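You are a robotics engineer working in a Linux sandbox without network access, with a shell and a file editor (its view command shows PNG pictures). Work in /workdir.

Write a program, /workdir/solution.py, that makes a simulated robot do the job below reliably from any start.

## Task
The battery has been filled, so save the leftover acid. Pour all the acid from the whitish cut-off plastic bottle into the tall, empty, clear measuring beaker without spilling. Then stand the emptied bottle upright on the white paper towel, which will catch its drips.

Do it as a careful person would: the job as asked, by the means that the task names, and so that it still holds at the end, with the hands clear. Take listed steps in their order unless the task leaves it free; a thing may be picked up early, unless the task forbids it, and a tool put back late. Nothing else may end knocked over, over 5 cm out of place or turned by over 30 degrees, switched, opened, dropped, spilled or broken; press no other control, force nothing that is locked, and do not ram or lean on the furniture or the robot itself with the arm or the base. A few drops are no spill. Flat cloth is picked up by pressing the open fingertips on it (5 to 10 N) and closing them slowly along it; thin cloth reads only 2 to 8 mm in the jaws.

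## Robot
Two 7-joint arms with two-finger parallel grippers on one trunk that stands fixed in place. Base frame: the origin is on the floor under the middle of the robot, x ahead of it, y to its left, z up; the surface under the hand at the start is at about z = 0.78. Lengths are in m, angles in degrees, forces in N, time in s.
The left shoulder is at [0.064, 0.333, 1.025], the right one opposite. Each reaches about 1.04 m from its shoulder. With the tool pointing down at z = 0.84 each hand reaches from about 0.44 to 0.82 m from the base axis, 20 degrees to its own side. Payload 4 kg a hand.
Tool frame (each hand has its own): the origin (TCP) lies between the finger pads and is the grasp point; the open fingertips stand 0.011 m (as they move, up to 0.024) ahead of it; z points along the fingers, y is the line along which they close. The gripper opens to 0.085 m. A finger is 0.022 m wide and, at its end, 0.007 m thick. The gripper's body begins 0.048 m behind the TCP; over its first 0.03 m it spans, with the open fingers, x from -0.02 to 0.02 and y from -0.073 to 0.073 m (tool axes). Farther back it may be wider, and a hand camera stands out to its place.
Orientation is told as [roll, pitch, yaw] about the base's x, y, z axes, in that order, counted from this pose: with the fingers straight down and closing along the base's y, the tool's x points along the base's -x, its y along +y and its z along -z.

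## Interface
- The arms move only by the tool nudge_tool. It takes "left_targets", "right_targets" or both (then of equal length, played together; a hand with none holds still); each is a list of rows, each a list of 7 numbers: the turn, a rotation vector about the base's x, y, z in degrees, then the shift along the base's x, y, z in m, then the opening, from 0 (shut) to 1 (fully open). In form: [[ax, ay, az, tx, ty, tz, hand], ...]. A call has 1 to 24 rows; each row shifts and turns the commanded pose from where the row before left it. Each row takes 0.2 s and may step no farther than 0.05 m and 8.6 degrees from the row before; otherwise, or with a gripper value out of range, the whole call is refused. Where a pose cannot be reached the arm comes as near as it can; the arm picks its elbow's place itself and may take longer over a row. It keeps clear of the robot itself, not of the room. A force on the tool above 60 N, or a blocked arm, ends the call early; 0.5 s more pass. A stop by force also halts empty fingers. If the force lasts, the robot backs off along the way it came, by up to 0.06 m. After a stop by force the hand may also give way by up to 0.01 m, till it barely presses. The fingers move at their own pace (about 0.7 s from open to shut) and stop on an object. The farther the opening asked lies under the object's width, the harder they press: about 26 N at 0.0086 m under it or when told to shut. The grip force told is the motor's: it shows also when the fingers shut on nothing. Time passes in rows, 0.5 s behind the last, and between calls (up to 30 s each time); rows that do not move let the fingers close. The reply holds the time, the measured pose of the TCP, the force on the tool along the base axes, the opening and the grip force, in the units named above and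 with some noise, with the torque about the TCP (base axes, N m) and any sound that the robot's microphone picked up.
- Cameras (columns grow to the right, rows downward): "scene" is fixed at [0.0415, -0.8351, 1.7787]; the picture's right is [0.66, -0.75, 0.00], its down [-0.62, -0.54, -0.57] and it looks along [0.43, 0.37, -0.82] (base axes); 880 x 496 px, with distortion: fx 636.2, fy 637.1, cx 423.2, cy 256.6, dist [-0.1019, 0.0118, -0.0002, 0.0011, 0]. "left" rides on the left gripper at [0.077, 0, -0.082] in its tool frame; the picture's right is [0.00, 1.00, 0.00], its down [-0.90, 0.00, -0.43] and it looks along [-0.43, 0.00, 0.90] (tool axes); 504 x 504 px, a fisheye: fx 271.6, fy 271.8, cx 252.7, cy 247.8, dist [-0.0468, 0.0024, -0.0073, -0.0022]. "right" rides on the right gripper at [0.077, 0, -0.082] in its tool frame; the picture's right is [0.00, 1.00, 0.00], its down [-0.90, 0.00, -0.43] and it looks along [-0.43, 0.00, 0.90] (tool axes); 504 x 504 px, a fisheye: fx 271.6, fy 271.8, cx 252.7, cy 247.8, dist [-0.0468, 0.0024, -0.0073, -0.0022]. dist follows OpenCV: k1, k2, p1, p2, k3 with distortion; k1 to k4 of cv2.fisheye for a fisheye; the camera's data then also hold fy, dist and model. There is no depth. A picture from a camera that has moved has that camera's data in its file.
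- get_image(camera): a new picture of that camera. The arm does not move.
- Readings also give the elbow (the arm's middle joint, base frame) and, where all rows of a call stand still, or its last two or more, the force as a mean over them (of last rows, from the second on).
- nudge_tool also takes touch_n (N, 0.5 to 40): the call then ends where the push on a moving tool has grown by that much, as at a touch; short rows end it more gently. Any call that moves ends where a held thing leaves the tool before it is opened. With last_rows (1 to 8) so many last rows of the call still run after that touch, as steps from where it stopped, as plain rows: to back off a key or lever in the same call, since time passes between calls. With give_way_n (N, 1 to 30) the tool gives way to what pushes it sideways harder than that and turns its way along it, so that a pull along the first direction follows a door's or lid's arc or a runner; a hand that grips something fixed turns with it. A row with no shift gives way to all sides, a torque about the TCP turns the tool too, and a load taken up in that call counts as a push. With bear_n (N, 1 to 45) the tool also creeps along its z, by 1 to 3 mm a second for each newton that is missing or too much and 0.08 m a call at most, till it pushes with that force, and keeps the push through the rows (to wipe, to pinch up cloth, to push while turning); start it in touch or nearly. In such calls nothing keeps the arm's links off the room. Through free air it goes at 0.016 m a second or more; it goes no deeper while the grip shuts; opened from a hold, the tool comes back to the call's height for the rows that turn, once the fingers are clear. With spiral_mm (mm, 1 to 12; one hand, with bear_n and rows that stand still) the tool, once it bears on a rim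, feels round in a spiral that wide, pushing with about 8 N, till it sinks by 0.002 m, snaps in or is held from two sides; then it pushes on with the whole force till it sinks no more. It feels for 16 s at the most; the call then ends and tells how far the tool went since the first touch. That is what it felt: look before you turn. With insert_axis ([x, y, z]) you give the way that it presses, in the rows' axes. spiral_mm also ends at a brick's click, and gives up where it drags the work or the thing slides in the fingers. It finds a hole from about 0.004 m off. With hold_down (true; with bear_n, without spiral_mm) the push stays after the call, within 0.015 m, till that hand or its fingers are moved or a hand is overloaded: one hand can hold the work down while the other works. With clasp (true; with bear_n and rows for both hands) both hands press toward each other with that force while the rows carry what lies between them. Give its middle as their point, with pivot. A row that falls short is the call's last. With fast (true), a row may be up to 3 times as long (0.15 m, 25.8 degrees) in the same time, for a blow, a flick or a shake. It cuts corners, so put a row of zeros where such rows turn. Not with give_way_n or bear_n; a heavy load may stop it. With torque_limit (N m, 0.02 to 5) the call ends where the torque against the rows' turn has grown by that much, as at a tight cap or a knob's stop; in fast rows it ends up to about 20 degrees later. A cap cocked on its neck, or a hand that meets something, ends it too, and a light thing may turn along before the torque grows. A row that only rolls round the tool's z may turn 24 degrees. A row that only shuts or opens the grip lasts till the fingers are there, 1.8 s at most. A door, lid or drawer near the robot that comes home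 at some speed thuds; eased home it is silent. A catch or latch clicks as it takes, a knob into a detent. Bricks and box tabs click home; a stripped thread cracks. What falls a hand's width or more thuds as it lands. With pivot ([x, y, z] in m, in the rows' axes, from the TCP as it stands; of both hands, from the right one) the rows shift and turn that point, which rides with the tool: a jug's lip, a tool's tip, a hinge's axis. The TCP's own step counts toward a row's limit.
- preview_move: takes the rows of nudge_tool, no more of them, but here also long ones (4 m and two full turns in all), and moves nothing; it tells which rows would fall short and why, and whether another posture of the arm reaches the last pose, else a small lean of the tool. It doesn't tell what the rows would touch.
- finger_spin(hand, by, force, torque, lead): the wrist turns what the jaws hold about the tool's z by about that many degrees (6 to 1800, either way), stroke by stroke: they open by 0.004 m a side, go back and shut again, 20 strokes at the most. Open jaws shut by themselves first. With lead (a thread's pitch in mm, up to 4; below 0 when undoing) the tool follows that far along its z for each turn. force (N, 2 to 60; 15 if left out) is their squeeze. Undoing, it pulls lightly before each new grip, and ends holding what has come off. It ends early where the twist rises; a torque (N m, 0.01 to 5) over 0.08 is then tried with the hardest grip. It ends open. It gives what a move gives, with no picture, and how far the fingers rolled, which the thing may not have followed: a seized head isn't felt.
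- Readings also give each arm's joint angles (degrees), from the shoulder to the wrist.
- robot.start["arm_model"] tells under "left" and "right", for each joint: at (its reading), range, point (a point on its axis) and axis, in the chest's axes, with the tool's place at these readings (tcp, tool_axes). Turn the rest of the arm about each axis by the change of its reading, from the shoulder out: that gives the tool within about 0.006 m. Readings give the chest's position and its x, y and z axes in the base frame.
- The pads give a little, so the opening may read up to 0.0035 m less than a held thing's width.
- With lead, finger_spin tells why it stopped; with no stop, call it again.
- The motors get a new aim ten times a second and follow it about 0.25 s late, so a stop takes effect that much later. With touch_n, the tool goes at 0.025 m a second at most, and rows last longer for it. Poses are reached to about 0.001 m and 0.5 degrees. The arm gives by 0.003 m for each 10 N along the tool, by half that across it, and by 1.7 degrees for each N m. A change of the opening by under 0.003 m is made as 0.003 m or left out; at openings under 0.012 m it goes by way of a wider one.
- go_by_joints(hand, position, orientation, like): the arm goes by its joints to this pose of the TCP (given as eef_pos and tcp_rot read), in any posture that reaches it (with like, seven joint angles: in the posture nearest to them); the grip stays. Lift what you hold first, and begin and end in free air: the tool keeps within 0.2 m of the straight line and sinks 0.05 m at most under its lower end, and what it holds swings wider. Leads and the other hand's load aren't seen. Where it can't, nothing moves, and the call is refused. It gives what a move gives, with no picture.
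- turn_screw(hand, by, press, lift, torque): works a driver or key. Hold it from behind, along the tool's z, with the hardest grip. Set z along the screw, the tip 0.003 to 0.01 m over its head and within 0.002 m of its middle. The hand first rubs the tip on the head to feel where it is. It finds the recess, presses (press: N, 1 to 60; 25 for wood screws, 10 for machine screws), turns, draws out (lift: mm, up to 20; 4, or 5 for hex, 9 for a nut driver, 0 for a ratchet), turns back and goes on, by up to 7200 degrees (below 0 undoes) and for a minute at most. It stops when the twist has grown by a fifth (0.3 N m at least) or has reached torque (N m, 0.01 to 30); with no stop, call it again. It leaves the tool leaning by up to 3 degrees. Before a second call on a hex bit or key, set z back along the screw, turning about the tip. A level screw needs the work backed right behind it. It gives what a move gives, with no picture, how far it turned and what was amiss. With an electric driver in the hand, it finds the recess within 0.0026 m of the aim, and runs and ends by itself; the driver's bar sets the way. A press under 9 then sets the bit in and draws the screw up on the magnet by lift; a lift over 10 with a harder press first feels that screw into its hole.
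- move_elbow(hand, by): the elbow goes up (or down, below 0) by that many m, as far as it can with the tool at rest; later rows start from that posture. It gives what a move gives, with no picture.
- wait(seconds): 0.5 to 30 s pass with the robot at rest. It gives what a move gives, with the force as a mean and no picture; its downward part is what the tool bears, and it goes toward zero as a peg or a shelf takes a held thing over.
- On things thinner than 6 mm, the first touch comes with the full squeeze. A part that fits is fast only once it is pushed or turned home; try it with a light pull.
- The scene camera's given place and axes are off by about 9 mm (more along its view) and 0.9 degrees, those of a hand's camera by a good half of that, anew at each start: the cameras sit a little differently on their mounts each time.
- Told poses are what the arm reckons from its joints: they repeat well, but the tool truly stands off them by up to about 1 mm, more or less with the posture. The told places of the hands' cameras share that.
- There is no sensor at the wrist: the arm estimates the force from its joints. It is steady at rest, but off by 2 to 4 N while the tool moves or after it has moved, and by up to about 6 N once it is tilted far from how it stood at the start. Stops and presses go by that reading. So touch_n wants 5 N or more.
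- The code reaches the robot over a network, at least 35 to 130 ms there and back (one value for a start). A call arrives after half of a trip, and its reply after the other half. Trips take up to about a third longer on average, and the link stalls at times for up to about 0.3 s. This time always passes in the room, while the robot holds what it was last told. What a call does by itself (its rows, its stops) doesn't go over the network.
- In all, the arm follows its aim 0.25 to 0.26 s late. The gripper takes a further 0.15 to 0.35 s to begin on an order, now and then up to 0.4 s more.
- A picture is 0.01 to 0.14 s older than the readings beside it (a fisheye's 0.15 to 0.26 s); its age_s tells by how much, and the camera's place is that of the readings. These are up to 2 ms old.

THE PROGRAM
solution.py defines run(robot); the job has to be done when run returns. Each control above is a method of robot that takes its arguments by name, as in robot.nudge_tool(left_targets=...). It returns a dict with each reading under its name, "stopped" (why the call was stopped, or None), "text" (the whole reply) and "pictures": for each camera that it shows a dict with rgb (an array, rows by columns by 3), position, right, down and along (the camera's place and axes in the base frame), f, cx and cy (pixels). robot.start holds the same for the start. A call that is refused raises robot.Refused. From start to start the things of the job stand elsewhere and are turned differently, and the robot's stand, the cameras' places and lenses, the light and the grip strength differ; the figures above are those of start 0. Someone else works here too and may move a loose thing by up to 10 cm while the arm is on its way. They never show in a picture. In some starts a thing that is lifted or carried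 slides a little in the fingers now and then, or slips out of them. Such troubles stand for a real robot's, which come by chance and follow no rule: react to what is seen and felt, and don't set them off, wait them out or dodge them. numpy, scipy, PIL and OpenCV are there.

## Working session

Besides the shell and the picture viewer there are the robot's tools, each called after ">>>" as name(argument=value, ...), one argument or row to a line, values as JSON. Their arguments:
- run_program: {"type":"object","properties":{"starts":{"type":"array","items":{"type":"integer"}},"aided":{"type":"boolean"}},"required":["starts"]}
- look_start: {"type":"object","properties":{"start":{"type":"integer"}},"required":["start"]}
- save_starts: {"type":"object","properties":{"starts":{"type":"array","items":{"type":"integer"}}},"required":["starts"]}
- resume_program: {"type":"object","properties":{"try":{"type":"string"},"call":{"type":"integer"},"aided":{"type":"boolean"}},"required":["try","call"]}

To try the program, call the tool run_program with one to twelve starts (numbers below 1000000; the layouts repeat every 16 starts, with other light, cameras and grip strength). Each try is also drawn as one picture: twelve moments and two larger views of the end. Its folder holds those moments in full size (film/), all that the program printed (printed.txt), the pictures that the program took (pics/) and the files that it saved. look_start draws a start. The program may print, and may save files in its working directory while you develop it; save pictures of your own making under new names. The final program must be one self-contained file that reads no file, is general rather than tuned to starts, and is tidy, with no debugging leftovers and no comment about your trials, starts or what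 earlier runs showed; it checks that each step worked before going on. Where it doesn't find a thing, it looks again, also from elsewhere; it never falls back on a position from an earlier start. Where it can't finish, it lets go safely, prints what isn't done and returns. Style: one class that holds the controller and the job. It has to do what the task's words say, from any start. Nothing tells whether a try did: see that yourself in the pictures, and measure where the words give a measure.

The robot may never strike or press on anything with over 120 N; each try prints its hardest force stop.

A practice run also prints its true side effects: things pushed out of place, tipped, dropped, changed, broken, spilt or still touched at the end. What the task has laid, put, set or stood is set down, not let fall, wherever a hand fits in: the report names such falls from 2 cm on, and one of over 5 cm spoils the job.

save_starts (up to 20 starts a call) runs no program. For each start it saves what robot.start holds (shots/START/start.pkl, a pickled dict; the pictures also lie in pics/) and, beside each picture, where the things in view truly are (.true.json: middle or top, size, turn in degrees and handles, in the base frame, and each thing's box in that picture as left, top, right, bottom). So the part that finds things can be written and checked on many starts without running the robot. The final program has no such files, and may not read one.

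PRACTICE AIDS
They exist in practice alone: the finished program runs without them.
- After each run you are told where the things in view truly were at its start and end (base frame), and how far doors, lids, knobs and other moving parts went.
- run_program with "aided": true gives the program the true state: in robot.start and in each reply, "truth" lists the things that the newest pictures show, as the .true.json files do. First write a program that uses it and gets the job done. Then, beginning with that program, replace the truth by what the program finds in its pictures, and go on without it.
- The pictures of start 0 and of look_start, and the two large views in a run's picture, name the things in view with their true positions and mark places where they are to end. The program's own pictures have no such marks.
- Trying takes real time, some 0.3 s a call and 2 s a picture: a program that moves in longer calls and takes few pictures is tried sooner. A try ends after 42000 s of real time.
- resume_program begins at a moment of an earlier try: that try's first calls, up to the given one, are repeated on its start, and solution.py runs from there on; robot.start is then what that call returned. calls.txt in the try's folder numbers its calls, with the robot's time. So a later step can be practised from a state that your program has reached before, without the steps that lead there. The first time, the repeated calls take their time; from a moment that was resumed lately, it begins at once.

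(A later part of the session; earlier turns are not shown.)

View /workdir/pics/m1.png

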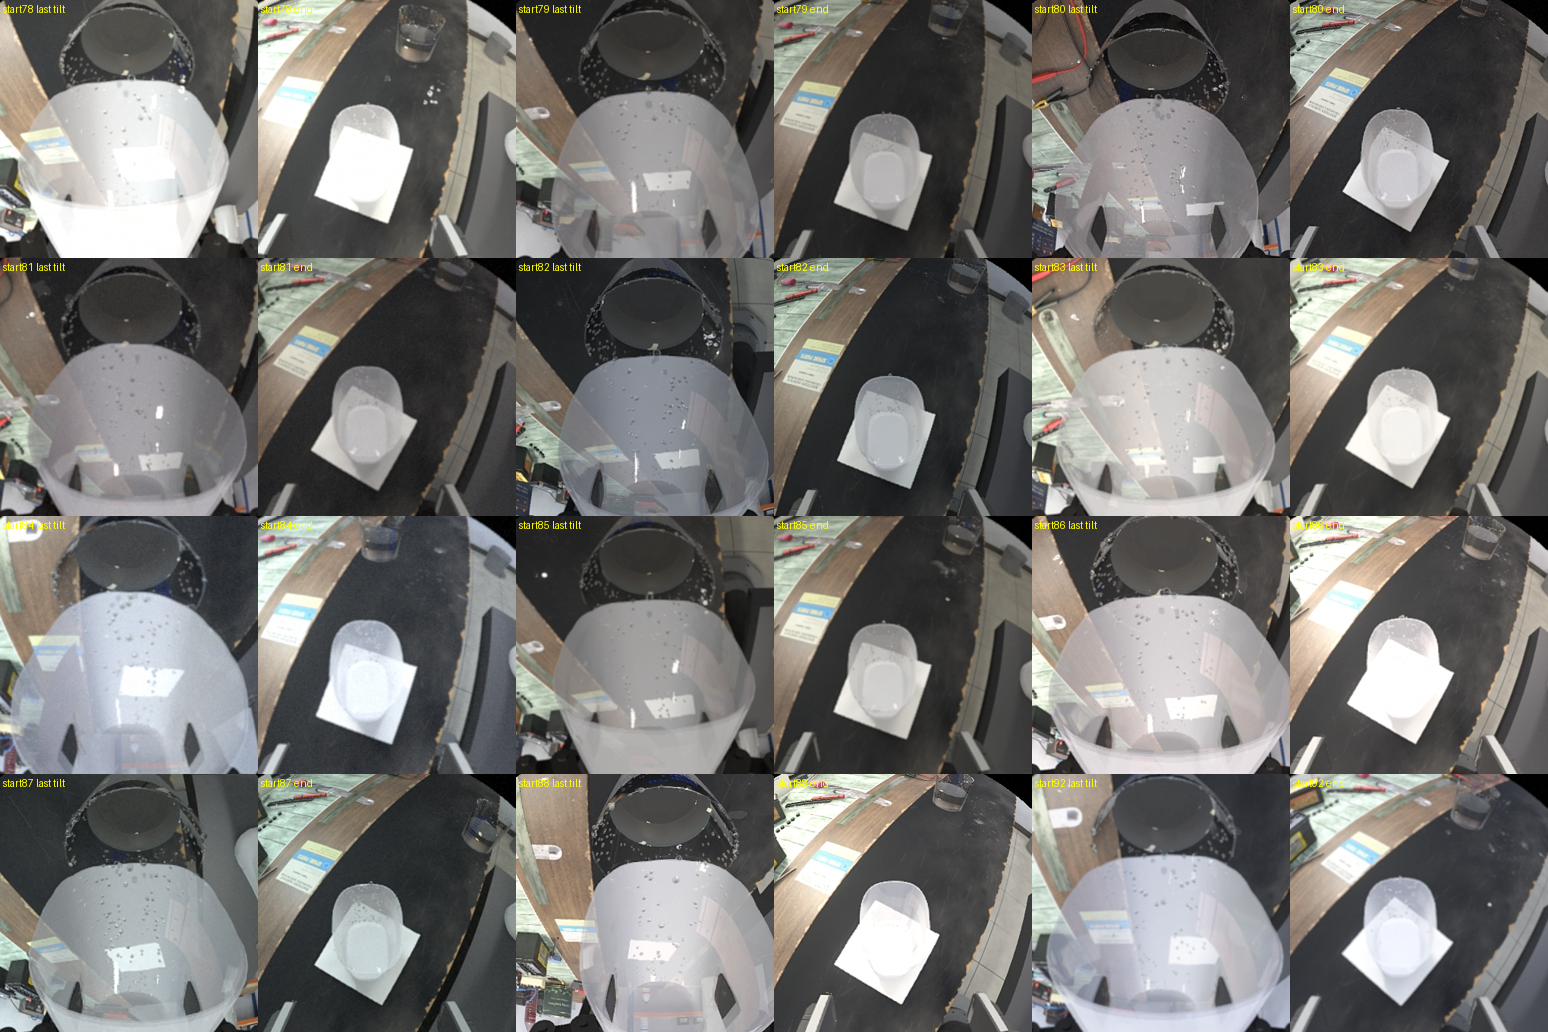

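```bash
cd /workdir && cmp solution.py dev/main.py && wc -l solution.py && python3 -m py_compile solution.py && ls -d */ && ls -d */*031* 2>/dev/null; find . -maxdepth 3 -path '*031*' | head -40
```

```text
926 solution.py
__pycache__/
dev/
pics/
runs/
shots/
start0/
runs/031_start78
runs/031_start79
runs/031_start80
runs/031_start81
runs/031_start82
runs/031_start83
runs/031_start84
runs/031_start85
runs/031_start86
runs/031_start87
runs/031_start88
runs/031_start92
./runs/031_start86
./runs/031_start86/film
./runs/031_start86/calls.txt
./runs/031_start86/solution.py
./runs/031_start86/printed.txt
./runs/031_start86/pics
./runs/031_start86/film.png
./runs/031_start78
./runs/031_start78/film
./runs/031_start78/calls.txt
./runs/031_start78/solution.py
./runs/031_start78/printed.txt
./runs/031_start78/pics
./runs/031_start78/film.png
./runs/031_start88
./runs/031_start88/film
./runs/031_start88/calls.txt
./runs/031_start88/solution.py
./runs/031_start88/printed.txt
./runs/031_start88/pics
./runs/031_start88/film.png
./runs/031_start92
./runs/031_start92/film
./runs/031_start92/calls.txt
./runs/031_start92/solution.py
./runs/031_start92/printed.txt
./runs/031_start92/pics
./runs/031_start92/film.png
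./runs/031_start87
./runs/031_start87/film
./runs/031_start87/calls.txt
./runs/031_start87/solution.py
./runs/031_start87/printed.txt
./runs/031_start87/pics
./runs/031_start87/film.png
./runs/031_start85
./runs/031_start85/film
./runs/031_start85/calls.txt
./runs/031_start85/solution.py
./runs/031_start85/printed.txt
```

```bash
cd /workdir && grep -nE "open\(|imwrite|pickle|truth|TODO|DEBUG|debug|^class |^def |^import|^from" solution.py
```

```text
7:import itertools
8:from types import SimpleNamespace
10:import cv2
11:import numpy as np
12:from scipy.optimize import least_squares
13:from scipy.spatial.transform import Rotation
61:class Trouble(Exception):
65:def turn(vector):
69:def turn_between(first, second):
73:def leaning(heading, tilt=0):
78:def level(heading):
82:def aimed(heading, dip):
87:def heading_of(axes):
92:def compose(outer, inner):
96:def invert(pose):
100:def between(first, second, share):
104:def apart(first, second):
109:def outline(shape, count, height=0.0):
117:def tangents(loop):
121:def line(begin, end, count):
125:def visible_edges(name, eye):
147:def project(view, points):
155:def sample(picture, pixels):
159:def edge_field(gray, seen, blur=1.0):
170:def edge_support(view, points, directions):
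179:def altered(view, **changes):
183:def close_up(view, blur=4.0):
188:def fit(name, views, pose, span, steps=9):
207:def features(view):
218:def ray_miss(first, second, first_rays, second_rays):
226:def shared_corners(views):
242:class AcidSaver:
925:def run(robot):
```

```bash
cd /workdir && cmp solution.py runs/031_start80/solution.py && echo same; cat runs/031_start80/printed.txt; cut -c1-220 runs/031_start80/calls.txt | head -90; ls runs/031_start80/pics runs/031_start80/film | head -120
```

```text
same
Starting over: the bottle has left the fingers
Done: the acid is in the beaker and the bottle stands on the towel.
1 3.2 s nudge_tool
2 6.2 s go_by_joints
3 7.6 s nudge_tool
4 7.7 s get_image
5 10.5 s nudge_tool
6 10.6 s get_image
7 13.2 s nudge_tool
8 13.2 s get_image
9 25.0 s preview_move
10 26.8 s nudge_tool
11 26.9 s get_image
12 30.4 s nudge_tool
13 30.5 s get_image
14 33.4 s nudge_tool
15 33.5 s get_image
16 37.4 s nudge_tool
17 38.5 s nudge_tool
18 39.8 s nudge_tool
19 41.3 s nudge_tool
20 41.4 s get_image
21 44.0 s nudge_tool
22 44.1 s get_image
23 46.1 s preview_move
24 50.7 s nudge_tool
25 50.8 s get_image
26 54.1 s nudge_tool
27 54.1 s get_image
28 57.8 s nudge_tool
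29 57.8 s get_image
30 61.6 s nudge_tool
31 61.7 s get_image
32 65.9 s nudge_tool
33 66.0 s get_image
34 69.8 s nudge_tool
35 69.9 s get_image
36 73.8 s nudge_tool
37 73.9 s get_image
38 77.9 s nudge_tool
39 78.0 s get_image
40 82.1 s nudge_tool
41 85.7 s wait
42 85.7 s get_image
43 91.5 s nudge_tool
44 96.2 s nudge_tool
45 97.5 s nudge_tool
46 98.8 s nudge_tool
47 99.2 s preview_move
48 103.5 s nudge_tool
49 104.8 s nudge_tool
50 107.2 s nudge_tool
51 109.2 s nudge_tool
52 113.2 s go_by_joints
53 114.6 s nudge_tool
54 114.6 s get_image
55 117.4 s nudge_tool
56 117.5 s get_image
57 120.1 s nudge_tool
58 120.1 s get_image
59 128.7 s preview_move
60 130.6 s nudge_tool
61 130.7 s get_image
62 134.3 s nudge_tool
63 134.3 s get_image
64 138.4 s nudge_tool
65 138.4 s preview_move
66 140.0 s nudge_tool
67 140.1 s get_image
68 143.6 s nudge_tool
69 143.7 s get_image
70 147.3 s nudge_tool
71 147.4 s get_image
72 151.4 s nudge_tool
73 152.6 s nudge_tool
74 153.9 s nudge_tool
75 155.4 s nudge_tool
76 155.5 s get_image
77 157.8 s nudge_tool
78 157.8 s get_image
79 159.0 s preview_move
80 160.7 s nudge_tool
81 160.8 s get_image
82 163.2 s nudge_tool
83 163.3 s get_image
84 165.4 s nudge_tool
85 167.0 s nudge_tool
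86 167.1 s get_image
87 169.5 s nudge_tool
88 169.5 s get_image
89 171.6 s nudge_tool
90 171.7 s get_image
runs/031_start80/film:
00_0s.png
01_13s.png
02_30s.png
03_44s.png
04_58s.png
05_74s.png
06_98s.png
07_109s.png
08_129s.png
09_147s.png
10_165s.png
11_182s.png

runs/031_start80/pics:
000_left.json
000_left.png
000_right.json
000_right.png
000_scene.json
000_scene.png
005_right.json
005_right.png
007_right.json
007_right.png
010_right.json
010_right.png
014_right.json
014_right.png
017_right.json
017_right.png
019_right.json
019_right.png
025_right.json
025_right.png
028_right.json
028_right.png
032_right.json
032_right.png
034_right.json
034_right.png
037_right.json
037_right.png
039_right.json
039_right.png
042_right.json
042_right.png
044_right.json
044_right.png
047_right.json
047_right.png
049_right.json
049_right.png
053_right.json
053_right.png
069_right.json
069_right.png
072_right.json
072_right.png
074_right.json
074_right.png
078_right.json
078_right.png
080_right.json
080_right.png
085_right.json
085_right.png
087_right.json
087_right.png
090_right.json
090_right.png
096_right.json
096_right.png
098_right.json
098_right.png
101_right.json
101_right.png
103_right.json
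103_right.png
107_right.json
107_right.png
109_right.json
109_right.png
111_right.json
111_right.png
117_right.json
117_right.png
```

View /workdir/runs/031_start80/film.png

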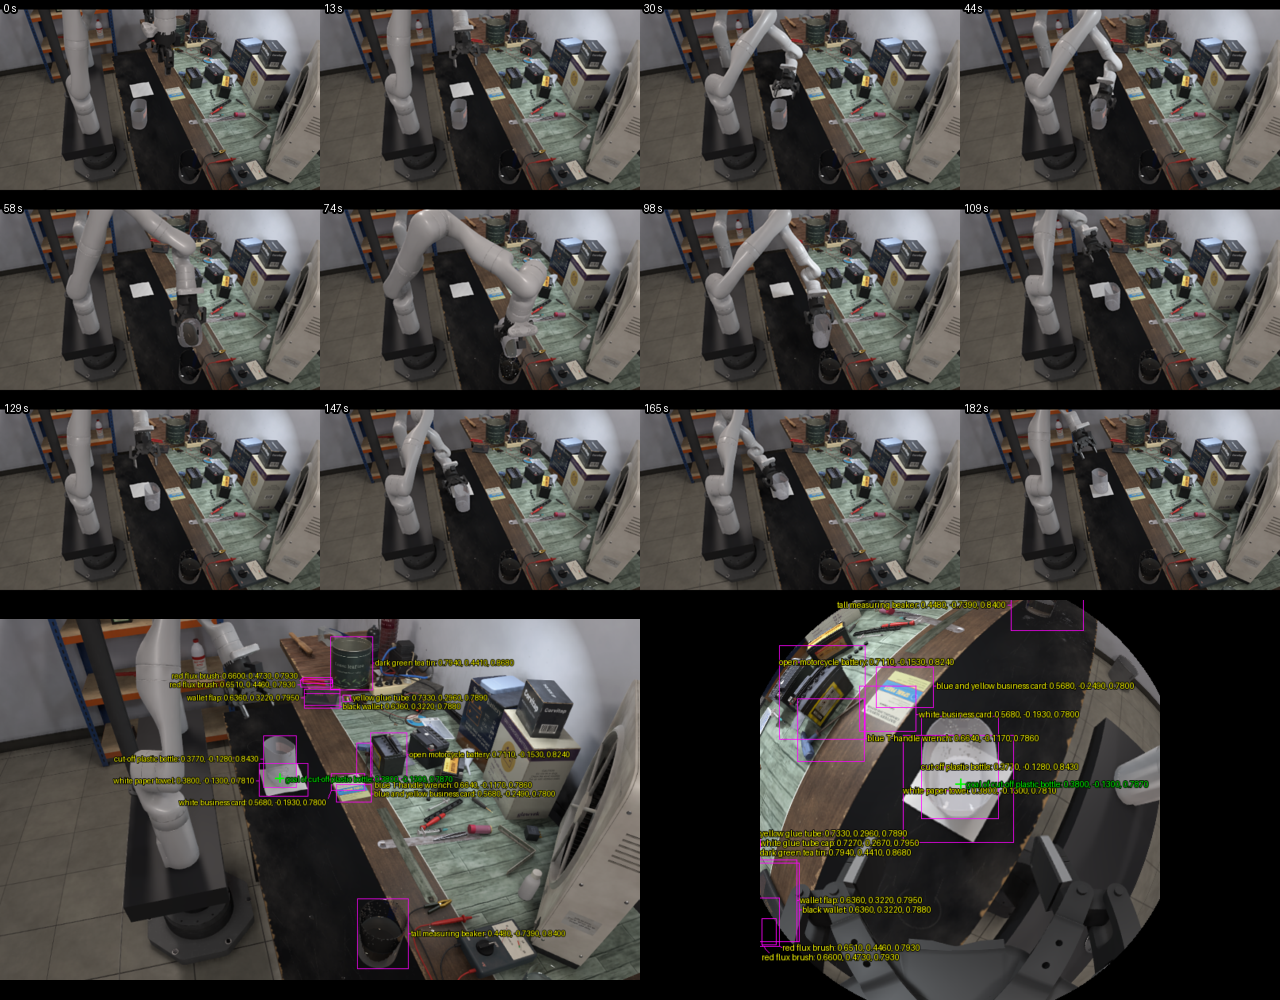

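```bash
cd /workdir && sed -n 1,60p solution.py && sed -n 770,926p solution.py
```

```text
"""Pour the leftover acid into the tall beaker, then stand the emptied bottle on the paper towel.

The right arm does the job and its hand camera does all the looking. A pose is a pair (position, rotation
matrix) in the base frame. A thing's own frame stands in the middle of its foot with z up; the bottle's x
runs along its long side, toward the end that it is poured over. Angles are in degrees.
"""
import itertools
from types import SimpleNamespace

import cv2
import numpy as np
from scipy.optimize import least_squares
from scipy.spatial.transform import Rotation

UP = np.array([0.0, 0.0, 1.0])
FINGERS_DOWN = np.diag([-1.0, 1.0, -1.0])
FULLY_OPEN = 0.085
WRIST = 0.31

# Outlines are (half length, half width, squareness). "still" is the edge score that confirms a thing
# where it is expected, "found" the score that it needs anywhere else.
THINGS = {
    "bottle": SimpleNamespace(top=(0.0487, 0.0357, 3), foot=(0.0475, 0.035, 3), height=0.124, turn_step=6,
                              still=0.44, found=0.55),
    "towel": SimpleNamespace(top=(0.062, 0.065, 30), foot=None, height=0.002, turn_step=4,
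                             still=0.4, found=0.55),
    "beaker": SimpleNamespace(top=(0.0435, 0.0435, 2), foot=(0.0405, 0.0405, 2), height=0.12, turn_step=180,
                              still=0.24, found=0.33),
}
LIP = np.array([0.049, 0.0, 0.125])
BEAKER_RADIUS = 0.044
HELD_WIDTH = (0.063, 0.073)
# The full bottle is held firmly. The empty one is so light that a firm grip could squeeze it up and out.
FIRM_GRIP, GENTLE_GRIP = 0.058, 0.066
CARRY_HEIGHT = 0.015
FIRST_TILT, LAST_TILT = 34, 108

# Places of the tool over the bench (x, y, height, heading, dip); the first three are always used.
VIEWPOINTS = [(0.40, -0.36, 0.34, -135, 90), (0.42, -0.55, 0.32, -80, 80), (0.38, -0.30, 0.28, -95, 52),
              (0.42, -0.66, 0.28, -90, 65), (0.52, -0.42, 0.28, -90, 65), (0.40, -0.15, 0.28, -80, 65)]
HOME_POSTURE = [0, 8, 0, 85, 0, 87, -135]

# Balls (x, y, z, radius) in the tool frame that enclose the open fingers, the hand, its camera and the wrist.
HAND_BALLS = np.array([[0, y, z, r] for side in (-1, 1)
                       for y, z, r in ((0.046 * side, 0, 0.013), (0.052 * side, -0.03, 0.015),
                                       (0.05 * side, -0.065, 0.027))]
                      + [[0.077, 0, -0.09, 0.03]] + [[0, 0, -z, 0.055] for z in (0.11, 0.17, 0.24, WRIST)])
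# The right half of what the hand covers in its own camera's picture, in focal lengths from the middle.
HAND_IN_PICTURE = np.array([(0, 0.52), (0.41, 0.52), (0.33, 0.32), (0.33, 0.15), (0.46, 0.15), (0.62, 0.38),
                            (1, 0.45), (1, 1), (0, 1)])

# Edges of an open finger's pad in the tool frame: the light strip along its top, then its face's bottom and tip.
PAD_EDGES = np.array([[(0.0103, 0.0447, -0.0262), (0.0103, 0.0447, 0.009)],
                      [(0.0103, 0.0497, -0.0262), (0.0103, 0.0497, 0.009)],
                      [(0.0103, 0.0447, -0.0262), (0.0103, 0.0497, -0.0262)],
                      [(0.0103, 0.0447, 0.009), (0.0103, 0.0497, 0.009)],
                      [(-0.0117, 0.0426, -0.0262), (-0.0117, 0.0426, 0.009)],
                      [(-0.0097, 0.0426, 0.009), (0.0083, 0.0426, 0.009)]])


            raise Trouble("no way to bring the bottle to the beaker")
        self.carry(choice[1])
        return choice[0]

    def aim(self):
        """Bring the lip to the beaker in stages, checking at each that the beaker is there."""
        for _ in range(5):
            heading = self.go_to_beaker()
            far = self.far_aim(heading)
            shift = self.spot("beaker", [self.past_bottle(self.look_in_hand())])
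            if shift is not None and shift < 0.008:
                self.way_back = [far]
                self.carry([self.near_aim(heading)], 0.05, 10)
                shift = self.spot("beaker", [self.past_bottle(self.look_in_hand())])
                if shift is not None and shift < 0.008:
                    return heading
                self.leave_beaker()
            if shift is None:
                self.carry([self.at_beaker(heading, 26, 0.2, 0.03)])
                if self.spot("beaker", [self.past_bottle(self.look_in_hand())]) is None:
                    raise Trouble("the beaker is not where it was")
        raise Trouble("the beaker does not stay in its place")

    def leave_beaker(self):
        way, self.way_back = self.way_back[::-1], []
        if way:
            self.carry(way, 0.08, 18)

    def pour(self):
        heading = self.aim()
        self.way_back = [self.before_beaker(heading), self.near_aim(heading), self.at_beaker(heading, FIRST_TILT)]
        self.carry(self.way_back[-1:], 0.05, 10)
        stages = np.linspace(FIRST_TILT, LAST_TILT, 7)
        for begin, end in zip(stages, stages[1:]):
            self.keep_in(self.way_back[-1])
            self.send([self.holding_at(self.at_beaker(heading, tilt)) for tilt in np.linspace(begin, end, 14)])
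            self.way_back.append(self.at_beaker(heading, end))
            if apart(compose(self.tool(), self.held), self.way_back[-1])[0] > 0.008:
                raise Trouble("the arm can't follow the pour")
        for _ in range(4):
            self.state = self.robot.wait(seconds=3)
            held = self.held
            if not self.stream_shows(self.keep_in(self.way_back[-1])) and self.held is held:
                break
        else:
            raise Trouble("the acid has not all run out")
        self.emptied = True
        self.leave_beaker()
        self.ease_grip()

    # ---- Standing the bottle on the towel

    def at_towel(self, heading, short=0.0, height=CARRY_HEIGHT):
        return self.where["towel"][0] - short * level(heading) + height * UP, leaning(heading)

    def creep(self, goal):
        """Carry the bottle to the pose, in short and checked stages where it would drag the towel if it slid down."""
        begin = compose(self.tool(), self.held)
        length, done = apart(begin, goal)[0] + 1e-6, 0
        while done < length:
            to_towel = (self.where["towel"][0] - compose(self.tool(), self.held)[0])[:2]
            done += max(np.linalg.norm(to_towel) - 0.13, 0) + 0.03
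            stage = between(begin, goal, min(done / length, 1))
            self.carry([stage], 0.1, 22)
            view = self.keep_in(stage)
        return view

    def plan_to_towel(self):
        """The heading in which to stand the bottle, and the detour, if any, that takes it over the beaker."""
        foot, rotation = compose(self.tool(), self.held)
        plans = []
        for heading, rise in itertools.product(range(-110, -15, 10), (0, 0.15)):
            detour = [(foot + rise * UP, rotation), self.at_towel(heading, 0, rise)] if rise else []
            way = detour + [self.at_towel(heading), self.at_towel(heading, 0.08)]
            plans.append(((heading, detour), 50 * rise, [self.holding_at(pose) for pose in way], []))
        choice = self.choose(plans)
        if choice is None:
            raise Trouble("no way to bring the bottle to the towel")
        return choice

    def stand_on_towel(self):
        for _ in range(3):
            heading, detour = self.plan_to_towel()
            if detour:
                self.carry(detour, 0.1, 22)
            shift = self.spot("towel", [self.creep(self.at_towel(heading))])
            if shift is None:
                shift = self.spot("towel", [self.creep(self.at_towel(heading, 0.08))])
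            if shift is None or shift < 0.015:
                break
        if apart(compose(self.tool(), self.held), self.at_towel(heading))[0] > 0.005:
            self.creep(self.at_towel(heading))
        self.set_down(self.where["towel"][0], heading)

        position, rotation = self.tool()
        self.glide([(position - 0.08 * level(heading), rotation)], 0.06)
        self.glide([(self.where["bottle"][0] - 0.09 * level(heading) + 0.21 * UP, aimed(heading, 55))])
        views = [self.look()]
        if self.spot("bottle", views) is None or self.spot("towel", views) is None:
            raise Trouble("the bottle is not seen standing on the towel")

    # ---- The job

    def let_go(self):
        """Stand the bottle down if it is still held, and take the open hand clear."""
        if self.held is not None and self.gripping():
            self.leave_beaker()
            position, heading = compose(self.tool(), self.held)[0], self.jaw_heading()
            foot = np.r_[position[:2], self.bench]
            way = [(foot + np.clip(position[2] - self.bench, 0, CARRY_HEIGHT) * UP, leaning(heading))]
            if self.clearance([self.holding_at(way[0])]) < 0.003 and position[2] > self.bench + CARRY_HEIGHT:
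                foot = self.where["bottle"][0]
                way = [(np.r_[spot[:2], self.bench + height], leaning(heading))
                       for spot, height in ((position, 0.15), (foot, 0.15), (foot, CARRY_HEIGHT))]
            self.carry(way)
            self.set_down(foot, heading)
        self.held, self.way_back = None, []
        self.set_jaws(FULLY_OPEN)
        position, rotation = self.tool()
        if position[2] < self.bench + 0.22:
            position = position - 0.07 * rotation[:, 2]
            self.glide([(position, rotation)], 0.06)
            self.glide([(np.r_[position[:2], max(position[2], self.bench + 0.24)], rotation)])

    def attempt(self):
        self.survey()
        while not (self.emptied and self.bottle_on_towel()):
            was_emptied = self.emptied
            self.pick_up()
            if not self.emptied:
                self.pour()
            self.stand_on_towel()
            if was_emptied and not self.bottle_on_towel():
                raise Trouble("the bottle stands off the towel")

    def run(self):
        steps = [self.park_left_arm]
        for _ in range(8):
            try:
                for step in steps:
                    step()
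                self.attempt()
                print("Done: the acid is in the beaker and the bottle stands on the towel.")
                return
            except (Trouble, self.robot.Refused) as trouble:
                print("Starting over:", trouble)
                steps = [self.let_go]
        try:
            self.let_go()
        except (Trouble, self.robot.Refused) as trouble:
            print("The hand could not be cleared:", trouble)
        print("Not done:", "the bottle is not standing on the towel." if self.emptied else
              "the acid is not poured and the bottle is not on the towel.")


def run(robot):
    AcidSaver(robot).run()
```

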